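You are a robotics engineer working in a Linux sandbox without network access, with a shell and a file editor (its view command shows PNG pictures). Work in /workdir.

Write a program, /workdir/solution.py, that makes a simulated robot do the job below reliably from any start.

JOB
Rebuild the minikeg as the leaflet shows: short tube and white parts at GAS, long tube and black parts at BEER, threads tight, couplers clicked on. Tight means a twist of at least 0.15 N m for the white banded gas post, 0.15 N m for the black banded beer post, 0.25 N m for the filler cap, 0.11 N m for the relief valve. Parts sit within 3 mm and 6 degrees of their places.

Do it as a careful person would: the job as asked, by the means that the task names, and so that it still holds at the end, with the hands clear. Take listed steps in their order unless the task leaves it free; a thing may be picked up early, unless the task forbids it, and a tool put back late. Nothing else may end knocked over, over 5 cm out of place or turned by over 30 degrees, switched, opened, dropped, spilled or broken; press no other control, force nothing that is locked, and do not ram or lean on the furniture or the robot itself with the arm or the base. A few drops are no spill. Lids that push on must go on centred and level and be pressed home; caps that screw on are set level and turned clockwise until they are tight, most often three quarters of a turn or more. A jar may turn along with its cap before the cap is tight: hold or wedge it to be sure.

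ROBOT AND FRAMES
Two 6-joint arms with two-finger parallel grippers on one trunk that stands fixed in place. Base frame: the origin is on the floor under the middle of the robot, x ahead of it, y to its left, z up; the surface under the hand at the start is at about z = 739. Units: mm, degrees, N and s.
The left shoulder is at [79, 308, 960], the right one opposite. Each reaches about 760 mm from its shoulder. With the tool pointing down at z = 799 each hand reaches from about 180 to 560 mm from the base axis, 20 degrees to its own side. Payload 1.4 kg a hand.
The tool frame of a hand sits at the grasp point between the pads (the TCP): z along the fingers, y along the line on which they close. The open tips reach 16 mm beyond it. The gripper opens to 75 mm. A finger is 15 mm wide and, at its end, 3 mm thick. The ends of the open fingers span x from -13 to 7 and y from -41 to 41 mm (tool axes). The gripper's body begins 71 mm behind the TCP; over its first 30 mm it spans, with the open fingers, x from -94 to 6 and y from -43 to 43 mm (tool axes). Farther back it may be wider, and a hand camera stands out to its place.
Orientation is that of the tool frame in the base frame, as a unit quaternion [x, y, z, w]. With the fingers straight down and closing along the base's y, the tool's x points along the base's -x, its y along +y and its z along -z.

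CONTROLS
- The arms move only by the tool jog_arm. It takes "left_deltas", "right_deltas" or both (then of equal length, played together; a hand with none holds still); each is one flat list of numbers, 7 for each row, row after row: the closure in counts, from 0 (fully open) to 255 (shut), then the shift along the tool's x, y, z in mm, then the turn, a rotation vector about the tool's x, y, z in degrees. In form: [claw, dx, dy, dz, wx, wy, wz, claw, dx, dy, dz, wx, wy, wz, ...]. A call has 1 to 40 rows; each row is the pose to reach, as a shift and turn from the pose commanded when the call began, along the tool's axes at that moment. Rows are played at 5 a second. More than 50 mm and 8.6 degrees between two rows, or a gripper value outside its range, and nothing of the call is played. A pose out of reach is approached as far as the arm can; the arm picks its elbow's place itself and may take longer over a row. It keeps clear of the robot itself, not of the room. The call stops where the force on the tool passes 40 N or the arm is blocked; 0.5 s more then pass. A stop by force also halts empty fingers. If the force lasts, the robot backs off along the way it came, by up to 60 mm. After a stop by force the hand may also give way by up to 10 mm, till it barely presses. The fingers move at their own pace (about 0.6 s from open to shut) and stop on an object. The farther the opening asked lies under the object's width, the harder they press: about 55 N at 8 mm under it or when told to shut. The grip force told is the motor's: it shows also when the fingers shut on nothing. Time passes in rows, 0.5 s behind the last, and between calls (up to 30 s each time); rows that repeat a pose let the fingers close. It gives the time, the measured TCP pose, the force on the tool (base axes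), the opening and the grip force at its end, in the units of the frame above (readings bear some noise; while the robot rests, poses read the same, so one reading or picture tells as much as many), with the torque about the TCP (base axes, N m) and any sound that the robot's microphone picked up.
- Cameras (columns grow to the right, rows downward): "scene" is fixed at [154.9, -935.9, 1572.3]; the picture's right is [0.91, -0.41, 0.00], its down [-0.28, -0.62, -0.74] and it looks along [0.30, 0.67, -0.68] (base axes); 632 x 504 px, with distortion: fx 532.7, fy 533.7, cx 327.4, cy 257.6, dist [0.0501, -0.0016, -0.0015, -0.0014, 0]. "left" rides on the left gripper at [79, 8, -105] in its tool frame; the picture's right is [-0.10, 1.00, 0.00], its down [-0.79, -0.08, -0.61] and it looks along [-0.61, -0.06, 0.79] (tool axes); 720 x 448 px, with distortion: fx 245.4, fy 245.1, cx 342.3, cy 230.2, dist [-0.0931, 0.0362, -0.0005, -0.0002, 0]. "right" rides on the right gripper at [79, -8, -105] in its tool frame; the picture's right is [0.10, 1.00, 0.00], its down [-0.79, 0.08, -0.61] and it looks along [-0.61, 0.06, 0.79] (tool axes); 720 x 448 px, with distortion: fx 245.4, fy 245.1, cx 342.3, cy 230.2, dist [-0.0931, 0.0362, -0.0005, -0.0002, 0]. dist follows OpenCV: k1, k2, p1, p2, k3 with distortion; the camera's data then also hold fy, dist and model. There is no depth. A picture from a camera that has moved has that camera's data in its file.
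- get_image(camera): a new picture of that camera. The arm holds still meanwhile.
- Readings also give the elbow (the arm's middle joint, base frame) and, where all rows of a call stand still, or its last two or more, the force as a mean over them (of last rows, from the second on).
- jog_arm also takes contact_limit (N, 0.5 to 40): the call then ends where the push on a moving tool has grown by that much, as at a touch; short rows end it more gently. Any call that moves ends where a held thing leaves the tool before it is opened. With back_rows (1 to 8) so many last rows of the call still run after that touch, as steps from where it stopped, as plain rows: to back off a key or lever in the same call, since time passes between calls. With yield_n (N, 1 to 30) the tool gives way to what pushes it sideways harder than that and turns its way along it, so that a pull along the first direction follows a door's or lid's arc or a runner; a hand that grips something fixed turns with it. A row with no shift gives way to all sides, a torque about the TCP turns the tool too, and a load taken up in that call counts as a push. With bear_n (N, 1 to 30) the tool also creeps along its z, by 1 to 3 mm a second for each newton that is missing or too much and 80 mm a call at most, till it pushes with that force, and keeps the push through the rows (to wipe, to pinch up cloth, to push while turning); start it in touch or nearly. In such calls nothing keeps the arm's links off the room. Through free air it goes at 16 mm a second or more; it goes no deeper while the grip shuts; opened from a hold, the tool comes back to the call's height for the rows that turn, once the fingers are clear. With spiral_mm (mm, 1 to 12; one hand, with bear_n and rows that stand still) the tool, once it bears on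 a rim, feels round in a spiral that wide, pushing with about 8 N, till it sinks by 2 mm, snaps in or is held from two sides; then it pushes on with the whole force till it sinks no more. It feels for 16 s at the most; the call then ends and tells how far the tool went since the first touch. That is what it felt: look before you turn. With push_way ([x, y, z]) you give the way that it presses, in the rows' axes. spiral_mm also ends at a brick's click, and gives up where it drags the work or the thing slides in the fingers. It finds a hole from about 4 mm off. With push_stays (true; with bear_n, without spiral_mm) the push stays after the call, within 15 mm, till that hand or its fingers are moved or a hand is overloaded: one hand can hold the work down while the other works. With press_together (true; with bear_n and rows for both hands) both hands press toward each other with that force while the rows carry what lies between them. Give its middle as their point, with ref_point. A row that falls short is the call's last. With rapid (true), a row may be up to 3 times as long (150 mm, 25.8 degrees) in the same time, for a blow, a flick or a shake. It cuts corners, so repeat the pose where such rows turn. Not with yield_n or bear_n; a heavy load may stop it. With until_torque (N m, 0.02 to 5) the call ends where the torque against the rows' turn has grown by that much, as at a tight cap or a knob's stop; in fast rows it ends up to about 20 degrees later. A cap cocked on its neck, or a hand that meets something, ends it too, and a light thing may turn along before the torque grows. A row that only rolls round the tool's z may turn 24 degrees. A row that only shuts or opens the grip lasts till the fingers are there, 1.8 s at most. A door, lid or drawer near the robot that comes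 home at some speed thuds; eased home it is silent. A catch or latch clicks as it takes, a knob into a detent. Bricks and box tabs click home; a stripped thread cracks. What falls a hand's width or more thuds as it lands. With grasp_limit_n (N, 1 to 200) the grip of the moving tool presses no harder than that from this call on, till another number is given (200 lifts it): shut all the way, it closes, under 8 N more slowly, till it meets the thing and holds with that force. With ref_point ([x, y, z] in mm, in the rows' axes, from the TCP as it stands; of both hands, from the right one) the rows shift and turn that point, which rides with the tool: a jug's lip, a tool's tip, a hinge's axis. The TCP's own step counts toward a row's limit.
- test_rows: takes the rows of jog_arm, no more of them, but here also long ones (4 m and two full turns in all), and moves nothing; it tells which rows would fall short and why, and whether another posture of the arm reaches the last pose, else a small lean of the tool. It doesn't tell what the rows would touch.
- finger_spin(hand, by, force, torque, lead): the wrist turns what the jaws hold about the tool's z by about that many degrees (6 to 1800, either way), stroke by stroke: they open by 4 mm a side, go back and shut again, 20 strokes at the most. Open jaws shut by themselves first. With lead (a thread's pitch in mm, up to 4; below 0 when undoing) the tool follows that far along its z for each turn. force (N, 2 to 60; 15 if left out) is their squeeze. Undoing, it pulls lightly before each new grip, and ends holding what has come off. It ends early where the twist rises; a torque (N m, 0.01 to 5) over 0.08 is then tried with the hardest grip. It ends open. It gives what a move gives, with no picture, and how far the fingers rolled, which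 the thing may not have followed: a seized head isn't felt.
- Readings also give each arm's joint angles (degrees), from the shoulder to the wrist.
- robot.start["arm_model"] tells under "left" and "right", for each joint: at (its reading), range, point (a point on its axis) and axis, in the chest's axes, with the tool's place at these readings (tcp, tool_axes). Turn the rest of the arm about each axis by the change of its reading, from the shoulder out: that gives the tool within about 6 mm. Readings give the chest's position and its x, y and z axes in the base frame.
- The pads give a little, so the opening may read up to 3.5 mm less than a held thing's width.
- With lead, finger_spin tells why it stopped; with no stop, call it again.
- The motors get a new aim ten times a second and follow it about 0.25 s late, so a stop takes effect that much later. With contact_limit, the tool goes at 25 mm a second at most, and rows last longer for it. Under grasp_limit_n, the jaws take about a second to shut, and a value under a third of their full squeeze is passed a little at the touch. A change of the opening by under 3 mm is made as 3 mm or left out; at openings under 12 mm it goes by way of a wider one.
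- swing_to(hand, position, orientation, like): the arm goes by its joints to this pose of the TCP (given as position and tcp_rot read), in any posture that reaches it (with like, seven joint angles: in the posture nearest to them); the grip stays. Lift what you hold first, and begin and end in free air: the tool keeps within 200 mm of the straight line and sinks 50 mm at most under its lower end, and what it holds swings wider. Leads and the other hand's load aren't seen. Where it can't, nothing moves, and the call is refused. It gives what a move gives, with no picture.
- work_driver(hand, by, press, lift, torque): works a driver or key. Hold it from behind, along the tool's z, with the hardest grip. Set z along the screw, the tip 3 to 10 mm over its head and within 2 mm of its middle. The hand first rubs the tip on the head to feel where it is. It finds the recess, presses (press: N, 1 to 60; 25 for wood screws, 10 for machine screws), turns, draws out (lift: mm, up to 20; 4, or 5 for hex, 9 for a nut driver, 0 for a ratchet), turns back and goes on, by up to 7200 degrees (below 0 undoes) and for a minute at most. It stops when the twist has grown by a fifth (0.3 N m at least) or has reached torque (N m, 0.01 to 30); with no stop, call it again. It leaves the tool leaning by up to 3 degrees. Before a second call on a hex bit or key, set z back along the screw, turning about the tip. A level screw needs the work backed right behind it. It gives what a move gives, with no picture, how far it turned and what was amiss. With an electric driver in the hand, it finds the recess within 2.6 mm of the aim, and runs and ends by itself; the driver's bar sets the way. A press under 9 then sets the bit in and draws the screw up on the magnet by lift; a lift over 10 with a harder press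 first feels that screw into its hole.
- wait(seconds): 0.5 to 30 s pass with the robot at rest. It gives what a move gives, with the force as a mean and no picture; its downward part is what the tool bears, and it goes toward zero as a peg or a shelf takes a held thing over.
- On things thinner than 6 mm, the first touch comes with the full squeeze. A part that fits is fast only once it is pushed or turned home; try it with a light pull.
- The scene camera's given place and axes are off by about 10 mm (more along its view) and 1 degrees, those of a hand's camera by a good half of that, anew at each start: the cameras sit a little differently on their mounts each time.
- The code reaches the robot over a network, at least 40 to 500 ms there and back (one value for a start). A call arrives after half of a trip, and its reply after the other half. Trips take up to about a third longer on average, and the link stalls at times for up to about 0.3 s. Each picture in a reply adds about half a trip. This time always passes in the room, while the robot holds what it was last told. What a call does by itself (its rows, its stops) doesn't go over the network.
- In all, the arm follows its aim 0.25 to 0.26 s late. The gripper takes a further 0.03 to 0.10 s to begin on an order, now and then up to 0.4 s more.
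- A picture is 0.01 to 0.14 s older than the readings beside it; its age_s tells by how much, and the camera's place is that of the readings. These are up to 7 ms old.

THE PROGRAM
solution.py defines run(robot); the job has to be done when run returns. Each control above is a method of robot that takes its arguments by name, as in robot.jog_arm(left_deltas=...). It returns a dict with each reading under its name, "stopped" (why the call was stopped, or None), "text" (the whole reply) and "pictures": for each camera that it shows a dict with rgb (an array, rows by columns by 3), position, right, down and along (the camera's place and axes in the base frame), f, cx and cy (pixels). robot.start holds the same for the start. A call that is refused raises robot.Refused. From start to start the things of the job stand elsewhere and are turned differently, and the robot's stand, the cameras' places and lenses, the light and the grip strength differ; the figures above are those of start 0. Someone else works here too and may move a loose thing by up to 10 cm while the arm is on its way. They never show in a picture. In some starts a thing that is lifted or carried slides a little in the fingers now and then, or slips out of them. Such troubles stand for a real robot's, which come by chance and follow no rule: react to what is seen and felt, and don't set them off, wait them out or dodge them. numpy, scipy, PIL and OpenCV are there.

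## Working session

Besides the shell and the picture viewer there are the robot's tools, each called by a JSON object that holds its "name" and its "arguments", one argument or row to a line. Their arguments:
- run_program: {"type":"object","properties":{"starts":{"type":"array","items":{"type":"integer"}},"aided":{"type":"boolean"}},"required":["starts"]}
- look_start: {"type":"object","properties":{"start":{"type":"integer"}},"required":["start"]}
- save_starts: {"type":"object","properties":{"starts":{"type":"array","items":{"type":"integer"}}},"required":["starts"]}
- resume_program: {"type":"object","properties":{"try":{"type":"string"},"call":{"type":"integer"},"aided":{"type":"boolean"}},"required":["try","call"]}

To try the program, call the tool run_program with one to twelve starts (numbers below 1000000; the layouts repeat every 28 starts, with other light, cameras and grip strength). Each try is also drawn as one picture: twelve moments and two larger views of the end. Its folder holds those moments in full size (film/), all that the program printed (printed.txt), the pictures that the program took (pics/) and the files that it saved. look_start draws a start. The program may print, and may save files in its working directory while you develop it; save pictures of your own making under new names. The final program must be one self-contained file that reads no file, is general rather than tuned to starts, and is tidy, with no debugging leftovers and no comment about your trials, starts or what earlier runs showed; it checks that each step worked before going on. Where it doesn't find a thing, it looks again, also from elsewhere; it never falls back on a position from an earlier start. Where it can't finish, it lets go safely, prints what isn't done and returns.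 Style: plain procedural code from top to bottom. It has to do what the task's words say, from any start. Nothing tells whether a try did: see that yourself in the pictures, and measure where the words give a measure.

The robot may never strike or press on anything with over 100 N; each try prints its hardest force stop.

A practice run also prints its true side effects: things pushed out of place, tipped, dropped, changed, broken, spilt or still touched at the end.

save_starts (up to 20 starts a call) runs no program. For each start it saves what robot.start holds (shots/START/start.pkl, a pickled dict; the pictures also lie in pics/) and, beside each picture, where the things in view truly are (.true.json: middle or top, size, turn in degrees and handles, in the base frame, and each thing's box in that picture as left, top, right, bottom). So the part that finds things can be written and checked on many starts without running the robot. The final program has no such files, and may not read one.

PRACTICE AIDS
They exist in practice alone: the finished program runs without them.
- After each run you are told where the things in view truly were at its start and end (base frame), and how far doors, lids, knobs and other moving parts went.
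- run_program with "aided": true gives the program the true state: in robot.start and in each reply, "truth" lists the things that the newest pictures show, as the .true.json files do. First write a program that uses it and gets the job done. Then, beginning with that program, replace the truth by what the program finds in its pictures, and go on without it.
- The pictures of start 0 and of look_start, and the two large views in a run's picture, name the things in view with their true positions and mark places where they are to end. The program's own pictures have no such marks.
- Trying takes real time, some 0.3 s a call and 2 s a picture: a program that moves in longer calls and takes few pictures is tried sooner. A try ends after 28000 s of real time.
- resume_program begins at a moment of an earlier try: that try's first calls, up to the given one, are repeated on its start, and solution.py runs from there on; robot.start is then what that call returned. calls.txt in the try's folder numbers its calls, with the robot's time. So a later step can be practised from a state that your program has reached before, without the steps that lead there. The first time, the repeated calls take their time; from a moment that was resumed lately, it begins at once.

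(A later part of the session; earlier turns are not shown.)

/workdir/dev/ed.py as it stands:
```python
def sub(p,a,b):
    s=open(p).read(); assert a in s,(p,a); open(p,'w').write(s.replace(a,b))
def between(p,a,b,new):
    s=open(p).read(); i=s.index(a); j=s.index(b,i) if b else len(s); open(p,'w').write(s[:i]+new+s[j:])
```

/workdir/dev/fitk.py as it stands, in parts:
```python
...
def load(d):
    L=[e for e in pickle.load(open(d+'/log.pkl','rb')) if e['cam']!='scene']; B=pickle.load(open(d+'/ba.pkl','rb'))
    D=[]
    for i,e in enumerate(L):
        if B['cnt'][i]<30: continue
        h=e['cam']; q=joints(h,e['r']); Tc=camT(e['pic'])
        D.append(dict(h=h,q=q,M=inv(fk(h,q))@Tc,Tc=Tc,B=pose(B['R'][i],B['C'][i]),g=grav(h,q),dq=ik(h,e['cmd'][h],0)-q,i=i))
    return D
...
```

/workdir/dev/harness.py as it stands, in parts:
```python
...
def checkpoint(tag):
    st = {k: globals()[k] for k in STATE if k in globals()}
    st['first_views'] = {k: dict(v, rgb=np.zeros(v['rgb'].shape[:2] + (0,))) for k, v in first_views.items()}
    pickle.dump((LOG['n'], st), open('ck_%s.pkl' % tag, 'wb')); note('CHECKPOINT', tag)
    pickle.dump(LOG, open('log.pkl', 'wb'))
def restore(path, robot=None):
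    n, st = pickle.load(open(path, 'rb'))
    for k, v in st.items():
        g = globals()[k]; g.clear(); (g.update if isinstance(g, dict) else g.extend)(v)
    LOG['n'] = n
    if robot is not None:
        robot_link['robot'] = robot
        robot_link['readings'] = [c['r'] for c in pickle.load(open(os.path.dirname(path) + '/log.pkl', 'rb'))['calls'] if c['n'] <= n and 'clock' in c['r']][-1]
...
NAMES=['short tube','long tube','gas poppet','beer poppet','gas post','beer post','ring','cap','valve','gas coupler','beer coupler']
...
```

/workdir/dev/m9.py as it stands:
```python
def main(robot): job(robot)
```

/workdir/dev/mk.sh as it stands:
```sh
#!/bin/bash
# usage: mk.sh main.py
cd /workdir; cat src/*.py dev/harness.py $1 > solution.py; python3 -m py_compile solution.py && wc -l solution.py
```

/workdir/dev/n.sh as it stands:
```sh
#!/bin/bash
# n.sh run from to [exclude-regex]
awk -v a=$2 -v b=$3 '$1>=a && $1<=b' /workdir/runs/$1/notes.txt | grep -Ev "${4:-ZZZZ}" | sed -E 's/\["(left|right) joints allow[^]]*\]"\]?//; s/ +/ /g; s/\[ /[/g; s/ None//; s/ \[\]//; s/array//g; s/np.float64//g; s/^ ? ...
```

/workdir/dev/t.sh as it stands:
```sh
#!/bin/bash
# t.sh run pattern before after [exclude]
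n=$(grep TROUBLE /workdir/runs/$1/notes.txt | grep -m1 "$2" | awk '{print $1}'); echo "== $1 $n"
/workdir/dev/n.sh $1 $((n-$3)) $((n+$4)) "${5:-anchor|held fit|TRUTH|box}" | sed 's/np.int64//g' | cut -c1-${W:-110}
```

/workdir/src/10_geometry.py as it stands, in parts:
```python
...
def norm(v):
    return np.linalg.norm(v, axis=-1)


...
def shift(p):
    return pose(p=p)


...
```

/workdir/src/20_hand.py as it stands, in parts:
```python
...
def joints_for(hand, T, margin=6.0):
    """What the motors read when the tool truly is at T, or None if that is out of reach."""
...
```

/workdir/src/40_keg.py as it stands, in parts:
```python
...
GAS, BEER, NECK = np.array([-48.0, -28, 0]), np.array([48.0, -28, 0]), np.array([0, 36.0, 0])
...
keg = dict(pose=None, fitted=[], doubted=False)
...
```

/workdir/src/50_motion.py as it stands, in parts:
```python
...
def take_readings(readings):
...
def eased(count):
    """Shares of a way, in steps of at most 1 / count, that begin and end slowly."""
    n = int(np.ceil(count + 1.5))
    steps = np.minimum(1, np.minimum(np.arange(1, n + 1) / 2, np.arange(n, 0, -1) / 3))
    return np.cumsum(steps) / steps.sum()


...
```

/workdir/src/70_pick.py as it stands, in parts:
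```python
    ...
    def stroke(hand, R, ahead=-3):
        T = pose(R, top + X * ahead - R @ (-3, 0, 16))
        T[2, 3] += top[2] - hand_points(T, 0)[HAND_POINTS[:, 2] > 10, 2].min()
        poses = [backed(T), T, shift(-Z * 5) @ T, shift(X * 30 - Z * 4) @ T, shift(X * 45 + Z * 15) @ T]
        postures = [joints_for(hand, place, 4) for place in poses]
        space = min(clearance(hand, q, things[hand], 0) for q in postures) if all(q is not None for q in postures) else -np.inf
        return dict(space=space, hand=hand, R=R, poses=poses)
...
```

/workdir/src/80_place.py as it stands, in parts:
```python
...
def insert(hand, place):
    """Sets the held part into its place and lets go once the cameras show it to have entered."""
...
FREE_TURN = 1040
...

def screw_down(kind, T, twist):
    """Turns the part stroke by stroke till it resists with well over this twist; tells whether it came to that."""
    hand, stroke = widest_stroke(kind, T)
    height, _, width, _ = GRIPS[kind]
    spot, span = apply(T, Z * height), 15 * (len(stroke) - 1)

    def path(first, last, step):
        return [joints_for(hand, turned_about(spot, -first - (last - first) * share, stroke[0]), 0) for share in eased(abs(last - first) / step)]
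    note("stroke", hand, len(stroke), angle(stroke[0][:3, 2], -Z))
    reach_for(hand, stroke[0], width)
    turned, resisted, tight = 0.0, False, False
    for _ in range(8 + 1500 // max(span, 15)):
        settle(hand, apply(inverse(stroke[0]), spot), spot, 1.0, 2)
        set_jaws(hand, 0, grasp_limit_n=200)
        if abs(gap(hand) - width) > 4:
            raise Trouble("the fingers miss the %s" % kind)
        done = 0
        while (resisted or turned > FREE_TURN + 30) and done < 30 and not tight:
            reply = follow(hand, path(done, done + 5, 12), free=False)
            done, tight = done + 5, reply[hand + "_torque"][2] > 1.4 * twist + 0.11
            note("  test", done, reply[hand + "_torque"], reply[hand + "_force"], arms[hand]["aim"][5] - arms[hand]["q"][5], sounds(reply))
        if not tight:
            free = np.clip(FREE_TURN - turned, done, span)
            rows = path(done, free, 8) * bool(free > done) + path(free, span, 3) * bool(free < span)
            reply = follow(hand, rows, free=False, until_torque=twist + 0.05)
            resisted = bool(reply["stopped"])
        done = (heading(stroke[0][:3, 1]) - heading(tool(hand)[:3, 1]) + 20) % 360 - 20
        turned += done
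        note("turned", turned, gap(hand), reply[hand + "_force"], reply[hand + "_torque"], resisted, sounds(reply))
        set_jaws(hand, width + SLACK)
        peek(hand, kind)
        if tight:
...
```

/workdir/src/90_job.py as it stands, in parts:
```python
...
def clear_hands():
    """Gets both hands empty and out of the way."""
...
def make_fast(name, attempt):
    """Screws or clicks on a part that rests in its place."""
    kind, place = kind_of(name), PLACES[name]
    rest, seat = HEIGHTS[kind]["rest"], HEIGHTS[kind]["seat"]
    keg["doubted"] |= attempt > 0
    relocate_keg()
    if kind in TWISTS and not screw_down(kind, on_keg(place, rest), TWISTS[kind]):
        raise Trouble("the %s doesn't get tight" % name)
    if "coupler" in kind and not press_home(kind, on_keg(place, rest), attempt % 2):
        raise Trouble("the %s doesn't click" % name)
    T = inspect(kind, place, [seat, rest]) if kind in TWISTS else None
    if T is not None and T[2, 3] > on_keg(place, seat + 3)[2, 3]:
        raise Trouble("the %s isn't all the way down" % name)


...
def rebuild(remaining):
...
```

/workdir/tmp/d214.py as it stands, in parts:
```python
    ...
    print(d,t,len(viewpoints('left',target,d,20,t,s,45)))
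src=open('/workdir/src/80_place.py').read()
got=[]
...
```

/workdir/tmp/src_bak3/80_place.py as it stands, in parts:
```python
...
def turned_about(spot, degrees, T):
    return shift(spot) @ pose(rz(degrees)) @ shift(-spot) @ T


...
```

```bash
cd /workdir && python3 - <<'E'
import sys; sys.path.insert(0,'dev')
from ed import *
sub('src/80_place.py','''def screw_down(kind, T, twist):
    """Turns the part stroke by stroke till it resists with well over this twist; tells whether it came to that."""
''','''def screw_down(kind, T, twist, turned):
    """Turns the part on from this many degrees till it resists with well over this twist; tells whether it came to that.

    In its first strokes a post is also worked up and down, since it may stand on its poppet.
    """
''')
sub('src/80_place.py','''    def path(first, last, step):
        return [joints_for(hand, turned_about(spot, -first - (last - first) * share, stroke[0]), 0) for share in eased(abs(last - first) / step)]
''','''    def path(first, last, step, dip=0.0):
        shares = eased(abs(last - first) / step)
        lifts = dip * np.interp(shares, [0, 0.1, 0.3, 0.4, 0.55, 0.75, 0.9, 1], [0, 0.25, -1, -1, 0.25, -1, -1, -0.4])
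        return [joints_for(hand, shift(Z * lift) @ turned_about(spot, -first - (last - first) * share, stroke[0]), 0) for share, lift in zip(shares, lifts)]
''')
sub('src/80_place.py','''    turned, resisted, tight = 0.0, False, False
    for _ in range(8 + 1500 // max(span, 15)):''','''    resisted, tight = False, False
    for _ in range(8 + 2500 // max(span, 15)):''')
sub('src/80_place.py','''            rows = path(done, free, 8) * bool(free > done) +''','''            dip = 8.0 if "post" in kind and turned + span < FREE_TURN - 360 else 0.0
            rows = path(done, free, 8, dip) * bool(free > done) +''')
sub('src/90_job.py','''TWISTS[kind]):
        raise''','''TWISTS[kind], FREE_TURN * attempt):
        raise''')
E
cat > dev/m10.py <<'E'
def main(robot):
    s=216 if robot.start['clock']<640 else 214
    for s in (214,216):
        L=pickle.load(open('/workdir/runs/052_start%d/log.pkl'%s,'rb'))
        n=pickle.load(open('/workdir/runs/052_start%d/ck_in gas post.pkl'%s,'rb'))[0]
        r=[c['r'] for c in L['calls'] if c['n']<=n and 'clock' in c['r']][-1]
        if norm(np.array(r['left_position'])-robot.start['left_position'])<3: break
    restore('/workdir/runs/052_start%d/ck_in gas post.pkl'%s,robot)
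    take_readings(robot.start)
    make_fast('gas post',0)
    keg["fitted"].append(('gas post', GAS, 0)); checkpoint('gas post')
    rebuild(NAMES[5:6]); clear_hands()
E
dev/mk.sh dev/m10.py
```

```text
2485 solution.py
```

{"name": "resume_program", "arguments": {
  "try": "runs/052_start216",
  "call": 263,
  "aided": true
}}

```text
start 216: the program ran to its end; ended at 1016 s after 159 calls; force stops 0; side effects: none; picture: runs/053_start216/film.png
truly, at the start (base frame, mm): minikeg middle [329.0, -132.0, 810.0], turned -93.0 degrees; short gas tube middle [549.0, -3.0, 760.0], turned -18.0 degrees; poppet valve middle [541.0, 40.0, 747.0], turned -147.0 degrees; long beer tube middle [472.0, 200.0, 805.0], turned -113.0 degrees; poppet valve middle [361.0, 293.0, 747.0], turned -39.0 degrees; sealing ring middle [535.0, -88.0, 738.0], turned -38.0 degrees; white banded gas post middle [285.0, 168.0, 746.0], turned 145.0 degrees; gas coupler middle [499.0, -212.0, 747.0], turned -108.0 degrees; black banded beer post middle [291.0, 99.0, 746.0], turned -131.0 degrees; beer coupler middle [324.0, -307.0, 747.0], turned 97.0 degrees; filler cap middle [248.0, -306.0, 748.0], turned 100.0 degrees; relief valve middle [375.0, 29.0, 744.0], turned 44.0 degrees; parts block middle [364.0, 181.0, 743.0], turned -94.0 degrees; tube rack middle [460.0, 171.0, 752.0], turned -113.0 degrees
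truly, at the end (base frame, mm): minikeg middle [328.0, -132.0, 810.0], turned -94.0 degrees; sealing ring middle [535.0, -88.0, 738.0], turned -38.0 degrees; white banded gas post middle [304.0, -82.0, 885.0], turned -158.0 degrees; gas coupler middle [499.0, -212.0, 747.0], turned -108.0 degrees; beer coupler middle [324.0, -307.0, 747.0], turned 97.0 degrees; filler cap middle [248.0, -306.0, 748.0], turned 100.0 degrees; relief valve middle [375.0, 29.0, 744.0], turned 44.0 degrees; parts block middle [364.0, 181.0, 743.0], turned -94.0 degrees; tube rack middle [460.0, 171.0, 752.0], turned -113.0 degrees
cpu 12 real 724 calls 422 MB 298
```

{"name": "resume_program", "arguments": {
  "try": "runs/052_start214",
  "call": 294,
  "aided": true
}}

```text
start 214: the program ran to its end; ended at 1083 s after 186 calls; force stops 0; side effects: none; picture: runs/054_start214/film.png
truly, at the start (base frame, mm): minikeg middle [380.0, -159.0, 822.0], turned 56.0 degrees; short gas tube middle [495.0, -11.0, 772.0], turned 94.0 degrees; poppet valve middle [528.0, 205.0, 760.0], turned -162.0 degrees; long beer tube middle [682.0, 85.0, 817.0], turned -74.0 degrees; poppet valve middle [544.0, -183.0, 760.0], turned -29.0 degrees; sealing ring middle [578.0, -333.0, 750.0], turned 122.0 degrees; white banded gas post middle [623.0, -148.0, 759.0], turned 140.0 degrees; gas coupler middle [472.0, -317.0, 760.0], turned -179.0 degrees; black banded beer post middle [295.0, 70.0, 759.0], turned 49.0 degrees; beer coupler middle [472.0, -426.0, 760.0], turned -123.0 degrees; filler cap middle [382.0, -413.0, 760.0], turned 9.0 degrees; relief valve middle [342.0, 6.0, 756.0], turned 2.0 degrees; parts block middle [454.0, 93.0, 755.0], turned -92.0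 degrees
truly, at the end (base frame, mm): minikeg middle [380.0, -159.0, 822.0], turned 55.0 degrees; sealing ring middle [578.0, -333.0, 750.0], turned 122.0 degrees; white banded gas post middle [375.0, -214.0, 897.0], turned 130.0 degrees; gas coupler middle [472.0, -317.0, 760.0], turned -179.0 degrees; black banded beer post middle [430.0, -135.0, 897.0], turned 164.0 degrees; beer coupler middle [472.0, -426.0, 760.0], turned -123.0 degrees; filler cap middle [382.0, -413.0, 760.0], turned 9.0 degrees; relief valve middle [342.0, 6.0, 756.0], turned 2.0 degrees
Setback: the part doesn't lie as it seemed to
cpu 37 real 732 calls 480 MB 275
```

```bash
cd /workdir && for r in 053_start216 054_start214; do echo == $r; dev/n.sh $r 0 999 "anchor|held fit|pick|grasp|test|box" | sed -E 's/(turned [0-9]+)\.[0-9]+ [0-9.]+ \[[^]]*\] \[[^]]*\]/\1/; s/TRUTH .* post/T/' | awk '/turned/{printf "%s ",$0; next} {print}' | cut -c1-100 ; done
```

```text
== 053_start216
263 stroke right 15 10.00
271 turned 209 False 273 T [-49.57 -28.63 6.5 ] tilt 7 yaw -165.00
277 turned 419 False 279 T [-46.68 -26.48 7.5 ] tilt 6 yaw -14.00
283 turned 628 False 285 T [-47.62 -27.53 4.5 ] tilt 0 yaw 136.00
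289 turned 837 False 291 T [-47.62 -27.53 3.5 ] tilt 0 yaw -74.00
294 turned 1047 False 296 T [-47.62 -27.53 2.5 ] tilt 0 yaw 77.00
300 turned 1256 False 302 T [-47.62 -27.53 1.5 ] tilt 0 yaw -133.00
314 turned 1465 False 316 T [-47.62 -27.53 0.5 ] tilt 0 yaw 17.00
327 turned 1640 True 329 T [-48.62 -27.58 0.5 ] tilt 0 yaw -157.00
333 turned 1642 True 335 T [-48.62 -27.58 0.5 ] tilt 0 yaw -157.00
338 inspect gas post 63/-0.1 63/0.0
338 versus gas post end [-48.13 -27.75 -0.11] tilt 1/0 err [0.44 -0.45 -0.61]
338 CHECKPOINT gas post
338 PLAN beer post ('right', ([-48, 12]), (6.5)) ('right', ([-48, 12]), (6.5))
355 versus beer post end [49.01 -27.62 48.99] tilt 3/2 err [0.66 -0.36 0.47]
362 versus beer post end [47.21 -27.7 17.09] tilt 1/2 err [-0.11 0.61 -0.41]
366 lower 8 tip [-0.55 -0.77 11.63] axis [0.37 -1.19] F [-1.3, -1.8, 4.5] w 24.50
368 versus beer post end [47.5 -28.87 11.67] tilt 1/2 err [0.09 0.33 0.17]
369 lower 8 tip [-0.3 -0.14 7.86] axis [0.65 -0.96] F [-0.3, 0.0, 1.8] w 24.50
373 inspect beer post 113/7.0 113/7.1
373 versus beer post end [48.25 -27.52 7.03] tilt 3/3 err [0.41 0.03 -0.5 ]
373 CHECKPOINT in beer post
373 stroke right 15 10.00
379 turned 209 False 381 T [47.56 -28.55 4.5 ] tilt 0 yaw 64.00
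385 turned 418 False 387 T [48.05 -27.72 3.5 ] tilt 0 yaw -146.00
390 turned 627 False 392 T [48.05 -27.72 2.5 ] tilt 0 yaw 4.00
396 turned 837 False 398 T [48.05 -27.72 1.5 ] tilt 0 yaw 154.00
402 turned 1046 False 404 T [48.05 -27.72 0.5 ] tilt 0 yaw -56.00
408 turned 1224 True 410 T [48.05 -27.72 0.5 ] tilt 0 yaw 125.00
414 turned 1226 True 416 T [48.05 -27.72 0.5 ] tilt 0 yaw 125.00
419 inspect beer post 67/-0.1 66/0.1
419 versus beer post end [48.5 -27.4 -0.08] tilt 2/0 err [0.15 -0.3 -0.59]
419 CHECKPOINT beer post
422 CHECKPOINT end
== 054_start214
294 stroke right 15 10.00
300 turned 209 False 302 T [-48.1 -28.83 7.5 ] tilt 4 yaw 11.00
306 turned 419 False 308 T [-47. -26.88 7.5 ] tilt 5 yaw 159.00
312 turned 629 False 314 T [-47.35 -28.27 4.5 ] tilt 0 yaw -47.00
318 turned 838 False 320 T [-47.35 -28.27 3.5 ] tilt 0 yaw 105.00
324 turned 1048 False 326 T [-47.35 -28.27 2.5 ] tilt 0 yaw -105.00
331 turned 1257 False 333 T [-47.35 -28.27 1.5 ] tilt 0 yaw 46.00
343 turned 1466 False 345 T [-47.92 -27.45 0.5 ] tilt 0 yaw -164.00
355 turned 1533 True 357 T [-47.35 -28.27 0.5 ] tilt 0 yaw 130.00
362 turned 1540 True 364 T [-47.92 -27.45 0.5 ] tilt 0 yaw 130.00
367 inspect gas post 59/-0.4 59/-0.4
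367 versus gas post end [-48.2 -28.19 -0.37] tilt 1/0 err [-0.07 -0.47 -0.87]
367 CHECKPOINT gas post
367 PLAN beer post ('left', ([64]), (13.1)) ('left', ([-63., 2., 1., -0., 0., -1.]), (5.8))
387 PLAN beer post ('right', ([-42, 0]), (5.8)) ('right', ([-42, 0]), (5.8))
394 TROUBLE the part doesn't lie as it seemed to
398 PLAN beer post ('right', ([-48, 0]), (7.3)) ('right', ([-48, 0]), (7.3))
415 versus beer post end [49.89 -28.27 50.21] tilt 1/1 err [0.14 -0.58 -0.29]
419 versus beer post end [48.25 -28.08 18.66] tilt 0/0 err [-0.2 -0.75 0.16]
420 lower 8 tip [1.02 -0.34 9.44] axis [-0.29 0.41] F [1.2, 0.5, 1.6] w 23.90
422 versus beer post end [48.97 -28.06 9.25] tilt 0/0 err [0.52 -0.8 -0.25]
426 inspect beer post 104/3.9 104/4.0
426 versus beer post end [47.74 -28.41 3.87] tilt 1/0 err [-0.36 -1.05 -0.63]
426 CHECKPOINT in beer post
426 stroke right 14 10.00
433 turned 194 False 435 T [48.34 -27.19 4.5 ] tilt 0 yaw -30.00
440 turned 389 False 442 T [48.34 -27.19 3.5 ] tilt 0 yaw 134.00
447 turned 583 False 449 T [48.34 -27.19 2.5 ] tilt 0 yaw -60.00
453 turned 778 False 455 T [48.34 -27.19 1.5 ] tilt 0 yaw 106.00
460 turned 972 False 462 T [48.34 -27.19 1.5 ] tilt 0 yaw -89.00
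465 turned 1071 True 467 T [48.34 -27.19 0.5 ] tilt 0 yaw 173.00
472 turned 1079 True 474 T [48.34 -27.19 0.5 ] tilt 0 yaw 164.00
477 inspect beer post 65/-0.3 65/-0.2
477 versus beer post end [47.67 -28.6 -0.33] tilt 2/0 err [-0.28 -0.87 -0.84]
477 CHECKPOINT beer post
480 CHECKPOINT end
```

```bash
cd /workdir && dev/mk.sh dev/m9.py && nproc && free -g | head -2 && df -h /workdir | tail -1
```

```text
2474 solution.py
2
               total        used        free      shared  buff/cache   available
Mem:               3           0           3           0           0           3
/dev/vda        252G  9.8G   72G  12% /
```

{"name": "run_program", "arguments": {
  "starts": [217,218,219,220,221,222,223,224],
  "aided": true
}}

```text
start 217: the program ran to its end; ended at 1554 s after 883 calls; force stops 0; side effects: none; picture: runs/055_start217/film.png
truly, at the start (base frame, mm): minikeg middle [476.0, -34.0, 824.0], turned 8.0 degrees; short gas tube middle [611.0, 97.0, 774.0], turned -103.0 degrees; poppet valve middle [398.0, 231.0, 761.0], turned -81.0 degrees; long beer tube middle [510.0, 239.0, 819.0], turned -81.0 degrees; poppet valve middle [307.0, 218.0, 761.0], turned -114.0 degrees; sealing ring middle [248.0, -252.0, 752.0], turned -141.0 degrees; white banded gas post middle [315.0, -13.0, 760.0], turned 57.0 degrees; gas coupler middle [469.0, -280.0, 761.0], turned 10.0 degrees; black banded beer post middle [293.0, -141.0, 760.0], turned 17.0 degrees; beer coupler middle [528.0, -210.0, 761.0], turned -63.0 degrees; filler cap middle [312.0, -355.0, 762.0], turned -9.0 degrees; relief valve middle [265.0, 278.0, 758.0], turned -71.0 degrees; parts block middle [432.0, 192.0, 757.0], turned -93.0 degrees; tube rack middle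 [515.0, 207.0, 766.0], turned -81.0 degrees
truly, at the end (base frame, mm): minikeg middle [475.0, -34.0, 824.0], turned 7.0 degrees; sealing ring middle [471.0, 1.0, 882.0], turned -87.0 degrees; white banded gas post middle [431.0, -68.0, 899.0], turned -156.0 degrees; gas coupler middle [431.0, -68.0, 932.0], turned -86.0 degrees; black banded beer post middle [526.0, -56.0, 899.0], turned -77.0 degrees; beer coupler middle [526.0, -56.0, 932.0], turned -86.0 degrees; filler cap middle [471.0, 2.0, 900.0], turned -47.0 degrees; relief valve middle [471.0, 2.0, 921.0], turned -10.0 degrees; parts block middle [434.0, 192.0, 757.0], turned -93.0 degrees; tube rack middle [515.0, 207.0, 766.0], turned -81.0 degrees
Setback: the cap isn't where it was
The keg is rebuilt.
cpu 323 real 2429 calls 883 MB 394

start 218: the program ran to its end; ended at 1596 s after 715 calls; force stops 0; side effects: none; picture: runs/055_start218/film.png
truly, at the start (base frame, mm): minikeg middle [400.0, 15.0, 814.0], turned -158.0 degrees; short gas tube middle [357.0, 199.0, 764.0], turned 51.0 degrees; poppet valve middle [538.0, 172.0, 752.0], turned 14.0 degrees; long beer tube middle [520.0, 335.0, 809.0], turned -86.0 degrees; poppet valve middle [448.0, 341.0, 752.0], turned -56.0 degrees; sealing ring middle [623.0, -376.0, 742.0], turned -74.0 degrees; white banded gas post middle [659.0, 112.0, 751.0], turned -161.0 degrees; gas coupler middle [490.0, -137.0, 752.0], turned -152.0 degrees; black banded beer post middle [612.0, 65.0, 751.0], turned -80.0 degrees; beer coupler middle [449.0, -310.0, 752.0], turned -126.0 degrees; filler cap middle [391.0, -225.0, 752.0], turned -155.0 degrees; relief valve middle [568.0, 407.0, 749.0], turned -99.0 degrees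; parts block middle [415.0, 259.0, 747.0], turned -84.0 degrees; tube rack middle [522.0, 303.0, 756.0], turned -86.0 degrees
truly, at the end (base frame, mm): minikeg middle [400.0, 15.0, 814.0], turned -159.0 degrees; sealing ring middle [414.0, -19.0, 872.0], turned -31.0 degrees; white banded gas post middle [435.0, 59.0, 889.0], turned 84.0 degrees; gas coupler middle [435.0, 59.0, 923.0], turned 159.0 degrees; black banded beer post middle [346.0, 25.0, 889.0], turned 146.0 degrees; beer coupler middle [346.0, 25.0, 923.0], turned 167.0 degrees; filler cap middle [413.0, -18.0, 890.0], turned -139.0 degrees; relief valve middle [413.0, -18.0, 911.0], turned -26.0 degrees; parts block middle [415.0, 259.0, 747.0], turned -84.0 degrees; tube rack middle [522.0, 304.0, 756.0], turned -86.0 degrees
The keg is rebuilt.
cpu 343 real 2490 calls 715 MB 379

start 219: the program ran to its end; ended at 1367 s after 764 calls; force stops 0; side effects: none; picture: runs/055_start219/film.png
truly, at the start (base frame, mm): minikeg middle [486.0, -141.0, 809.0], turned 6.0 degrees; short gas tube middle [537.0, 16.0, 759.0], turned 4.0 degrees; poppet valve middle [322.0, 33.0, 746.0], turned -23.0 degrees; long beer tube middle [642.0, 149.0, 804.0], turned -114.0 degrees; poppet valve middle [310.0, 153.0, 746.0], turned 175.0 degrees; sealing ring middle [404.0, -329.0, 737.0], turned -2.0 degrees; white banded gas post middle [661.0, -119.0, 745.0], turned 59.0 degrees; gas coupler middle [623.0, -291.0, 746.0], turned -57.0 degrees; black banded beer post middle [302.0, -123.0, 745.0], turned 140.0 degrees; beer coupler middle [476.0, -406.0, 746.0], turned 130.0 degrees; filler cap middle [322.0, -495.0, 747.0], turned 90.0 degrees; relief valve middle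 [548.0, -291.0, 743.0], turned 40.0 degrees; parts block middle [483.0, 79.0, 742.0], turned -93.0 degrees
truly, at the end (base frame, mm): minikeg middle [486.0, -139.0, 809.0], turned 4.0 degrees; sealing ring middle [483.0, -103.0, 867.0], turned 120.0 degrees; white banded gas post middle [440.0, -170.0, 884.0], turned -90.0 degrees; gas coupler middle [440.0, -170.0, 917.0], turned 91.0 degrees; black banded beer post middle [536.0, -163.0, 884.0], turned -113.0 degrees; beer coupler middle [536.0, -163.0, 917.0], turned -101.0 degrees; filler cap middle [483.0, -103.0, 885.0], turned 160.0 degrees; relief valve middle [483.0, -103.0, 906.0], turned 144.0 degrees
The keg is rebuilt.
cpu 245 real 2213 calls 764 MB 395

start 220: the program ran to its end; ended at 2473 s after 960 calls; force stops 0; side effects: none; picture: runs/055_start220/film.png
truly, at the start (base frame, mm): minikeg middle [380.0, 20.0, 816.0], turned 49.0 degrees; short gas tube middle [292.0, 205.0, 766.0], turned -67.0 degrees; poppet valve middle [526.0, 46.0, 753.0], turned 27.0 degrees; long beer tube middle [510.0, 283.0, 811.0], turned -119.0 degrees; poppet valve middle [389.0, 338.0, 753.0], turned 46.0 degrees; sealing ring middle [426.0, -279.0, 744.0], turned 116.0 degrees; white banded gas post middle [471.0, 432.0, 752.0], turned 95.0 degrees; gas coupler middle [473.0, -140.0, 753.0], turned 39.0 degrees; black banded beer post middle [627.0, 28.0, 752.0], turned -73.0 degrees; beer coupler middle [530.0, -282.0, 753.0], turned -17.0 degrees; filler cap middle [294.0, -212.0, 754.0], turned -98.0 degrees; relief valve middle [225.0, 312.0, 750.0], turned 62.0 degrees; parts block middle [392.0, 236.0, 749.0], turned -86.0 degrees; tube rack middle [494.0, 255.0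, 758.0], turned -119.0 degrees
truly, at the end (base frame, mm): minikeg middle [379.0, 20.0, 816.0], turned 48.0 degrees; sealing ring middle [426.0, -279.0, 744.0], turned 116.0 degrees; white banded gas post middle [368.0, -34.0, 891.0], turned -158.0 degrees; gas coupler middle [473.0, -140.0, 753.0], turned 39.0 degrees; black banded beer post middle [425.0, 32.0, 897.0], turned 22.0 degrees; beer coupler middle [530.0, -282.0, 753.0], turned -17.0 degrees; filler cap middle [294.0, -212.0, 754.0], turned -98.0 degrees; relief valve middle [225.0, 312.0, 750.0], turned 62.0 degrees; parts block middle [392.0, 236.0, 749.0], turned -86.0 degrees; tube rack middle [494.0, 255.0, 758.0], turned -119.0 degrees
Setback: the beer post hasn't stayed in its place
Setback: the beer post isn't to be seen
Setback: the beer post isn't to be seen
Setback: the beer post isn't to be seen
Setback: the beer post isn't to be seen
Setback: the beer post isn't to be seen
Giving up: the beer post isn't to be seen
Not done: beer post, ring, cap, valve, gas coupler, beer coupler
cpu 878 real 3067 calls 960 MB 481

start 221: the program ran to its end; ended at 1426 s after 747 calls; force stops 0; side effects: none; picture: runs/055_start221/film.png
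truly, at the start (base frame, mm): minikeg middle [411.0, -130.0, 815.0], turned 46.0 degrees; short gas tube middle [517.0, 28.0, 765.0], turned 130.0 degrees; poppet valve middle [354.0, 33.0, 752.0], turned -44.0 degrees; long beer tube middle [529.0, 188.0, 810.0], turned -90.0 degrees; poppet valve middle [605.0, -10.0, 752.0], turned 151.0 degrees; sealing ring middle [510.0, -412.0, 743.0], turned 180.0 degrees; white banded gas post middle [228.0, 45.0, 752.0], turned -96.0 degrees; gas coupler middle [472.0, -337.0, 753.0], turned -26.0 degrees; black banded beer post middle [263.0, 248.0, 752.0], turned -82.0 degrees; beer coupler middle [538.0, -560.0, 753.0], turned 177.0 degrees; filler cap middle [416.0, -460.0, 753.0], turned 103.0 degrees; relief valve middle [249.0, -29.0, 749.0], turned -132.0 degrees; parts block middle [400.0, 131.0, 748.0], turned -90.0 degrees; tube rack middle [530.0, 156.0, 757.0], turned -90.0 degrees
truly, at the end (base frame, mm): minikeg middle [410.0, -129.0, 815.0], turned 45.0 degrees; sealing ring middle [385.0, -104.0, 873.0], turned -151.0 degrees; white banded gas post middle [396.0, -183.0, 890.0], turned -76.0 degrees; gas coupler middle [396.0, -183.0, 924.0], turned -88.0 degrees; black banded beer post middle [464.0, -115.0, 890.0], turned -86.0 degrees; beer coupler middle [464.0, -115.0, 924.0], turned -86.0 degrees; filler cap middle [385.0, -104.0, 891.0], turned 84.0 degrees; relief valve middle [385.0, -104.0, 912.0], turned -150.0 degrees
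Setback: the ring slipped out
The keg is rebuilt.
cpu 287 real 2246 calls 747 MB 368

start 222: the program ran to its end; ended at 1711 s after 706 calls; force stops 0; side effects: none; picture: runs/055_start222/film.png
truly, at the start (base frame, mm): minikeg middle [395.0, -100.0, 824.0], turned -85.0 degrees; short gas tube middle [513.0, 285.0, 774.0], turned 48.0 degrees; poppet valve middle [517.0, 54.0, 761.0], turned 68.0 degrees; long beer tube middle [558.0, 225.0, 819.0], turned -89.0 degrees; poppet valve middle [500.0, 175.0, 761.0], turned 30.0 degrees; sealing ring middle [653.0, -56.0, 752.0], turned 103.0 degrees; white banded gas post middle [606.0, 75.0, 761.0], turned 90.0 degrees; gas coupler middle [453.0, -297.0, 762.0], turned 147.0 degrees; black banded beer post middle [338.0, 73.0, 761.0], turned 24.0 degrees; beer coupler middle [567.0, -436.0, 762.0], turned -10.0 degrees; filler cap middle [555.0, -94.0, 762.0], turned 48.0 degrees; relief valve middle [310.0, 233.0, 758.0], turned -34.0 degrees; parts block middle [459.0, 189.0, 757.0], turned -93.0 degrees; tube rack middle [558.0, 193.0, 766.0], turned -89.0 degrees
truly, at the end (base frame, mm): minikeg middle [394.0, -99.0, 824.0], turned -85.0 degrees; sealing ring middle [430.0, -96.0, 882.0], turned 83.0 degrees; white banded gas post middle [362.0, -54.0, 899.0], turned 46.0 degrees; gas coupler middle [362.0, -54.0, 933.0], turned 155.0 degrees; black banded beer post middle [370.0, -150.0, 899.0], turned -167.0 degrees; beer coupler middle [370.0, -150.0, 933.0], turned -86.0 degrees; filler cap middle [430.0, -96.0, 900.0], turned 0.0 degrees; relief valve middle [430.0, -96.0, 921.0], turned -173.0 degrees; parts block middle [459.0, 189.0, 757.0], turned -93.0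 degrees
The keg is rebuilt.
cpu 339 real 2619 calls 706 MB 351

start 223: the program ran to its end; ended at 1481 s after 773 calls; force stops 0; side effects: none; picture: runs/055_start223/film.png
truly, at the start (base frame, mm): minikeg middle [449.0, -28.0, 815.0], turned -92.0 degrees; short gas tube middle [503.0, 109.0, 765.0], turned -36.0 degrees; poppet valve middle [383.0, 107.0, 753.0], turned -75.0 degrees; long beer tube middle [597.0, 315.0, 810.0], turned -103.0 degrees; poppet valve middle [626.0, 133.0, 753.0], turned 67.0 degrees; sealing ring middle [359.0, -167.0, 743.0], turned 176.0 degrees; white banded gas post middle [285.0, -5.0, 752.0], turned -59.0 degrees; gas coupler middle [609.0, -208.0, 753.0], turned -31.0 degrees; black banded beer post middle [673.0, 211.0, 752.0], turned -9.0 degrees; beer coupler middle [462.0, -251.0, 753.0], turned -128.0 degrees; filler cap middle [577.0, -393.0, 753.0], turned 169.0 degrees; relief valve middle [368.0, 175.0, 749.0], turned 172.0 degrees; parts block middle [493.0, 212.0, 748.0], turned -96.0 degrees; tube rack middle [590.0, 283.0, 757.0], turned -103.0 degrees
truly, at the end (base frame, mm): minikeg middle [449.0, -28.0, 815.0], turned -92.0 degrees; sealing ring middle [486.0, -29.0, 873.0], turned 179.0 degrees; white banded gas post middle [423.0, 21.0, 890.0], turned 150.0 degrees; gas coupler middle [423.0, 21.0, 924.0], turned 140.0 degrees; black banded beer post middle [420.0, -75.0, 890.0], turned -146.0 degrees; beer coupler middle [420.0, -75.0, 924.0], turned 145.0 degrees; filler cap middle [485.0, -29.0, 891.0], turned -158.0 degrees; relief valve middle [485.0, -29.0, 912.0], turned -15.0 degrees; parts block middle [493.0, 212.0, 748.0], turned -96.0 degrees
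The keg is rebuilt.
cpu 435 real 2598 calls 773 MB 403

start 224: the program ran to its end; ended at 2108 s after 949 calls; force stops 0; side effects: none; picture: runs/055_start224/film.png
truly, at the start (base frame, mm): minikeg middle [308.0, -129.0, 809.0], turned -174.0 degrees; short gas tube middle [618.0, 175.0, 738.0], turned 110.0 degrees; poppet valve middle [291.0, 188.0, 746.0], turned -104.0 degrees; long beer tube middle [542.0, 202.0, 804.0], turned -81.0 degrees; poppet valve middle [626.0, 143.0, 746.0], turned 164.0 degrees; sealing ring middle [599.0, -226.0, 737.0], turned 83.0 degrees; white banded gas post middle [470.0, -13.0, 746.0], turned -159.0 degrees; gas coupler middle [398.0, -272.0, 747.0], turned 159.0 degrees; black banded beer post middle [464.0, 301.0, 746.0], turned -51.0 degrees; beer coupler middle [355.0, -378.0, 747.0], turned -87.0 degrees; filler cap middle [476.0, -119.0, 747.0], turned -103.0 degrees; relief valve middle [618.0, -48.0, 743.0], turned -91.0 degrees; parts block middle [424.0, 135.0, 742.0], turned -93.0 degrees; tube rack middle [548.0, 171.0, 751.0], turned -81.0 degrees
truly, at the end (base frame, mm): minikeg middle [307.0, -131.0, 809.0], turned -175.0 degrees; sealing ring middle [310.0, -167.0, 867.0], turned 64.0 degrees; white banded gas post middle [352.0, -99.0, 884.0], turned 9.0 degrees; gas coupler middle [352.0, -99.0, 918.0], turned 20.0 degrees; black banded beer post middle [257.0, -107.0, 884.0], turned 107.0 degrees; beer coupler middle [257.0, -107.0, 918.0], turned 154.0 degrees; filler cap middle [310.0, -167.0, 885.0], turned -35.0 degrees; relief valve middle [310.0, -167.0, 906.0], turned -177.0 degrees
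Setback: the beer poppet hasn't stayed in its place
Setback: the beer poppet slipped out
Setback: the gas coupler slipped out
The keg is rebuilt.
cpu 680 real 3164 calls 949 MB 393
```

```bash
cd /workdir && dev/t.sh 055_start220 "hasn't stayed" 45 25 "box|pick"; cat dev/vf.py dev/f1.py dev/z1.py; cat src/68_close.py
```

```text
== 055_start220 345
302 PLAN beer post ('left', ([-55, -12]), (6.9)) ('left', ([-55, -12]), (6.9))
311 at grasp [0.39 -0.65 -0.51 0.12 -0.07 -0.14] width 24.40
317 anchor left 0.67 356 [-0.11 0.98 -0.2 -0.23 0.38 -0.23]
318 anchor right 0.66 325 [0.5 -0.13 -0.22 0.23 -0.26 -0.22]
318 held fit 97.97 [-0.68 0.67 -0.78 0.08 0.09 0.37]
318 versus beer post end [47.91 -26.66 49.14] tilt 1/1 err [0.01 0.64 0.64]
322 anchor left 0.67 349 [0.03 1.46 -0.15 -0.26 0.49 -0.22]
323 anchor right 0.63 304 [0.38 -0.06 -0.28 0.2 -0.25 -0.15]
323 held fit 96.35 [-0.21 -0.08 0.41 0.04 0.29 0.15]
323 versus beer post end [47.44 -28.16 18.15] tilt 0/1 err [-0.11 0.78 0.65]
327 lower 8 tip [-0.21 0.64 9.41] axis [-0.24 0.21] F [0.8, 0.9, 0.4] w 24.40
328 anchor left 0.65 346 [0.29 1.54 0.21 -0.34 0.48 -0.23]
329 anchor right 0.65 293 [0.22 -0.07 -0.04 0.18 -0.18 -0.18]
329 held fit 103.67 [0.04 -0.09 -0.02 0.01 -0.14 0.06]
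329 versus beer post end [47.7 -27.46 9.06] tilt 0/0 err [-0.13 0.01 0.56]
332 anchor left 0.67 373 [0.57 1.11 -0.21 -0.22 0.42 -0.28]
333 anchor right 0.65 308 [0.55 -0.1 -0.41 0.19 -0.37 -0.24]
333 inspect beer post -21/-3.9 -36/14.6
336 anchor left 0.62 372 [-1.14 0.28 0.65 -0.05 -0.06 -0.25]
337 anchor right 0.00 0 [0. 0. 0. 0. 0. 0.]
337 inspect beer post -31/5.2 -40/16.4
340 anchor left 0.79 59 [3.36 -0.4 0.15 0.04 0.01 -0.07]
341 anchor right 0.62 317 [-2.58 1.3 0.26 -0.01 0.52 -0.31]
341 inspect beer post -24/-0.3 -17/20.9
344 anchor left 0.54 370 [-0.68 0.33 0.28 0.19 -0.45 -0.42]
345 anchor right 0.00 0 [0. 0. 0. 0. 0. 0.]
345 inspect beer post -25/-0.3 -21/18.9
345 TROUBLE the beer post hasn't stayed in its place
354 anchor left 0.61 340 [-1.45 0.3 1.14 0.08 -0.02 -0.49]
354 anchor left 0.64 423 [-1.54 0.97 -0.18 -0.11 0.29 -0.1 ]
354 anchor left 0.60 424 [0.94 0.26 -1.31 0.09 -0.02 -0.39]
361 anchor right 0.64 420 [0.57 -0.76 -0.43 -0.11 -0.22 -0.24]
361 anchor right 0.71 414 [0.26 -0.18 -0.02 0.14 -0.03 -0.29]
361 anchor right 0.71 396 [0.28 0.28 -0.06 0.02 -0.04 -0.28]
361 LID beer post 6 -76.20
# show logged fits: vf.py run mm n n n
exec(open('/workdir/dev/off.py').read())
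L=load_run(sys.argv[1]); mm=float(sys.argv[2]); ims=[]
for n in map(int,sys.argv[3:]):
    fs=[f for f in L['fits'] if f['n']==n]; f=max(fs,key=lambda f:f['fit']['match']); k=f['kind']; T=f['fit']['pose']
    for m,cam in f['views']:
        v=dict(get_view(L,m,False),camera=cam)
        ims.append(zoom(v,middle_of(k,T),mm,400,[outline_pts(v,k,T)[::2]],gamma=.8))
        print(m,[(t['centre'],t['yaw'],t['tilt']) for t in v['truth'] or [] if KIND.get(t['name'])==k],middle_of(k,T),f['fit']['match'])
mont(ims,'tmp/a.png',4)
# f1.py run ck from to names : find_parts on logged views
exec(open('/workdir/dev/off.py').read())
L=load_run(sys.argv[1],sys.argv[2]); a,b=int(sys.argv[3]),int(sys.argv[4]); names=sys.argv[5].split(',')
for n in list(parts): take_off_map(n)
vs=[bench_view(get_view(L,v)) for v in L['views'] if a<=v['n']<=b and v['name']!='scene']
find_furniture(vs); ALL=[]; find_parts(vs,names)
th=[t for v in L['views'] if a<=v['n']<=b for t in v['truth'] or [] if KIND.get(t['name'])==kind_of(names[0])][-1:]
print(len(vs),[(t['centre'],t['tilt'],t['yaw']) for t in th])
for e in sorted([e for e in ALL if e['kind']==kind_of(names[0])],key=lambda e:-e['f'])[:7]:
    print(middle_of(e['kind'],e['pose']).round(),'tilt %.0f yaw %.0f'%(angle(e['pose'][:3,2],Z),heading(e['pose'][:3,2])),*['%s %.2f'%(k,e[k]) for k in ('f','mk','match','score','bare','n')])
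print(list(parts))
# z1.py run name mm from to count : zooms on a thing's true place
exec(open('/workdir/dev/off.py').read())
L=load_run(sys.argv[1]); ims=[]
for v in L['views']:
    ts=[t for t in v['truth'] or [] if KIND.get(t['name'])==sys.argv[2]]
    if ts and int(sys.argv[4])<=v['n']<=int(sys.argv[5]) and v['name']!='scene':
        c=np.array(ts[0]['centre'])+[0,0,3]; ims.append((norm(v['camera'][:3,3]-c),v['n'],c))
mont([zoom(get_view(L,n),c,float(sys.argv[3]),260) for _,n,c in sorted(ims,key=lambda e:e[0])[:int(sys.argv[6])]],'tmp/a.png',5)


# ---------------------------------------------------------------- measuring a part from close by

# Weights of lightness, redness and blueness that single out each strongly coloured material.
HUES = {RED: (0, 1, 0.6), BLUE: (0, -0.3, 1), BRASS: (0, -0.8, -0.8)}
# The least score at which a part counts as seen.
SEEN = 5.0
FINE_SKINS = {kind: skin(kind, 0.8 + radius_of(kind) / 8) for kind in PROFILES}


def edge_odds(view, centre, reach):
    """The view with the log odds that an outline runs through each pixel about the centre, stacked for eight directions."""
    half = int(min(reach * view["lens"]["f"] / apply(inverse(view["camera"]), centre)[2].clip(1), 160))
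    first, grid = np.rint(pixels(view, centre)) - half, np.mgrid[:2 * half, :2 * half].T
    image = cv2.GaussianBlur(sample(view["rgb"], first + grid), (0, 0), 0.55)
    grey = image.mean(2, keepdims=True)
    gy, gx = np.gradient(np.dstack([grey, 1.3 * (image - grey)]), axis=(0, 1))
    a, b = (gx * gx - gy * gy).sum(2), 2 * (gx * gy).sum(2)
    power, way = np.hypot(a, b), np.arctan2(b, a) / 2
    across = np.dstack([np.cos(way), np.sin(way)])
    crest = (power > sample(power, grid + across)) & (power >= sample(power, grid - across))
    edges = crest * power / (power + (1.5 + 0.025 * grey[..., 0]) ** 2 + 0.5 * cv2.GaussianBlur(power, (0, 0), 3))
    layers = [np.float32(2.5 * edges * np.cos(way - k * np.pi / 8) ** 16) for k in range(8)]
    layers = [np.log((cv2.GaussianBlur(each, (0, 0), 1) + 0.15) / (cv2.GaussianBlur(each, (0, 0), 5) + 0.19)) for each in layers]
    return dict(view, edges=np.vstack([np.pad(each[1:-1, 1:-1], 1) for each in layers]), first=first)


def pose_scores(view, kind, T, poses):
    """How well the view's edges and hues suit the part at each of these poses near T."""
    eye, size = apply(inverse(T), view["camera"][:3, 3]), view["edges"].shape[1]

    def placed(points):
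        return pixels(view, points @ poses[:, :3, :3].transpose(0, 2, 1) + poses[:, None, :3, 3])
    scores, rows = np.zeros(len(poses)), part_outline(kind)(eye)
    rows = rows[visible(view, apply(T, rows[:, :3]))]
    if len(rows):
        along = pixels(view, apply(T, rows[:, :3] + rows[:, 3:6])) - pixels(view, apply(T, rows[:, :3]))
        way = np.rint(np.arctan2(along[:, 0], -along[:, 1]) * 8 / np.pi) % 8
        odds = sample(view["edges"], np.clip(placed(rows[:, :3]) - view["first"], 0, size - 1) + np.outer(way, [0, size]))
        scores += odds @ np.minimum(norm(along) * (0.4 + radius_of(kind) / 50), 1)
    rows = FINE_SKINS[kind]
    rows = rows[np.isin(rows[:, 7], list(HUES)) & (rows[:, 3:6] @ eye > 0)]
    rows = rows[visible(view, apply(T, rows[:, :3])) & ~self_hidden(kind, rows[:, :3], eye)]
    if len(rows):
        hues = ((shades(sample(view["rgb"], placed(rows[:, :3]))) - tints[view["name"]][0]) * [HUES[each] for each in rows[:, 7]]).sum(2)
        scores += np.tanh(np.maximum(hues - 0.08, 0) / 0.3) @ (rows[:, 3:6] @ unit(eye) * rows[:, 6]) * 4 / radius_of(kind)
    return scores


def search_part(views, kind, T, spread, pivot=None):
    """The part's likeliest pose about T and its score; spread is the usual miss along the pivot's axes in mm and round them in degrees."""
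    pivot = shift(middle_of(kind, T)) if pivot is None else pivot
    views = [edge_odds(view, middle_of(kind, T), length_of(kind) / 2 + radius_of(kind) + 25) for view in views]
    spread = np.asarray(spread, float)
    fine = np.minimum(np.repeat([1, 100 / (length_of(kind) + radius_of(kind))], 3), spread)
    steps, best = np.zeros((1, 6)), T
    for count, width in ((5000, None), (1500, 1.0), (500, 0.7), (400, 0.45), (300, 0.3), (300, 0.2), (200, 0.1)):
        noise = RANDOM.normal(size=(count, 6)) * (fine * width if width else spread * RANDOM.uniform(0.5, 2.5, (count, 1)))
        steps = np.vstack([steps, steps[RANDOM.integers(len(steps), size=count)] + noise])
        moves = np.tile(np.eye(4), (len(steps), 1, 1))
        moves[:, :3, :3], moves[:, :3, 3] = Rotation.from_rotvec(steps[:, 3:], degrees=True).as_matrix(), steps[:, :3]
        poses = pivot @ moves @ inverse(pivot) @ T
        scores = sum(pose_scores(view, kind, best, poses) for view in views)
        order = np.argsort(2.5 * np.log1p((steps / (spread + 1e-6)) ** 2).sum(1) - scores)
        steps, best = steps[order[:count // 100]], poses[order[0]]
    return best, sum(pose_scores(view, kind, best, best[None]) for view in views).item()


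def likeliest(fits):
    return max(fits, key=lambda entry: entry[1], default=(None, 0))
```

```bash
cd /workdir && python3 dev/vf.py 055_start220 55 329 333 337 341 | cut -c1-150
```

```text
328 [([431.0, 38.0, 899.0], 49.0, 1)] [431.47  38.01 903.77] 103.67479500516976
329 [([431.0, 38.0, 899.0], 49.0, 0)] [431.47  38.01 903.77] 103.67479500516976
332 [([425.0, 32.0, 897.0], 22.0, 28)] [432.64  42.22 890.65] -20.86906545686623
333 [([425.0, 32.0, 897.0], 22.0, 28)] [432.64  42.22 890.65] -20.86906545686623
336 [([425.0, 32.0, 897.0], 22.0, 28)] [432.27  37.89 899.74] -30.845796347995194
340 [([425.0, 32.0, 897.0], 22.0, 28)] [432.63  38.14 915.62] -17.23613360703766
341 [([425.0, 32.0, 897.0], 22.0, 28)] [432.63  38.14 915.62] -17.23613360703766
```

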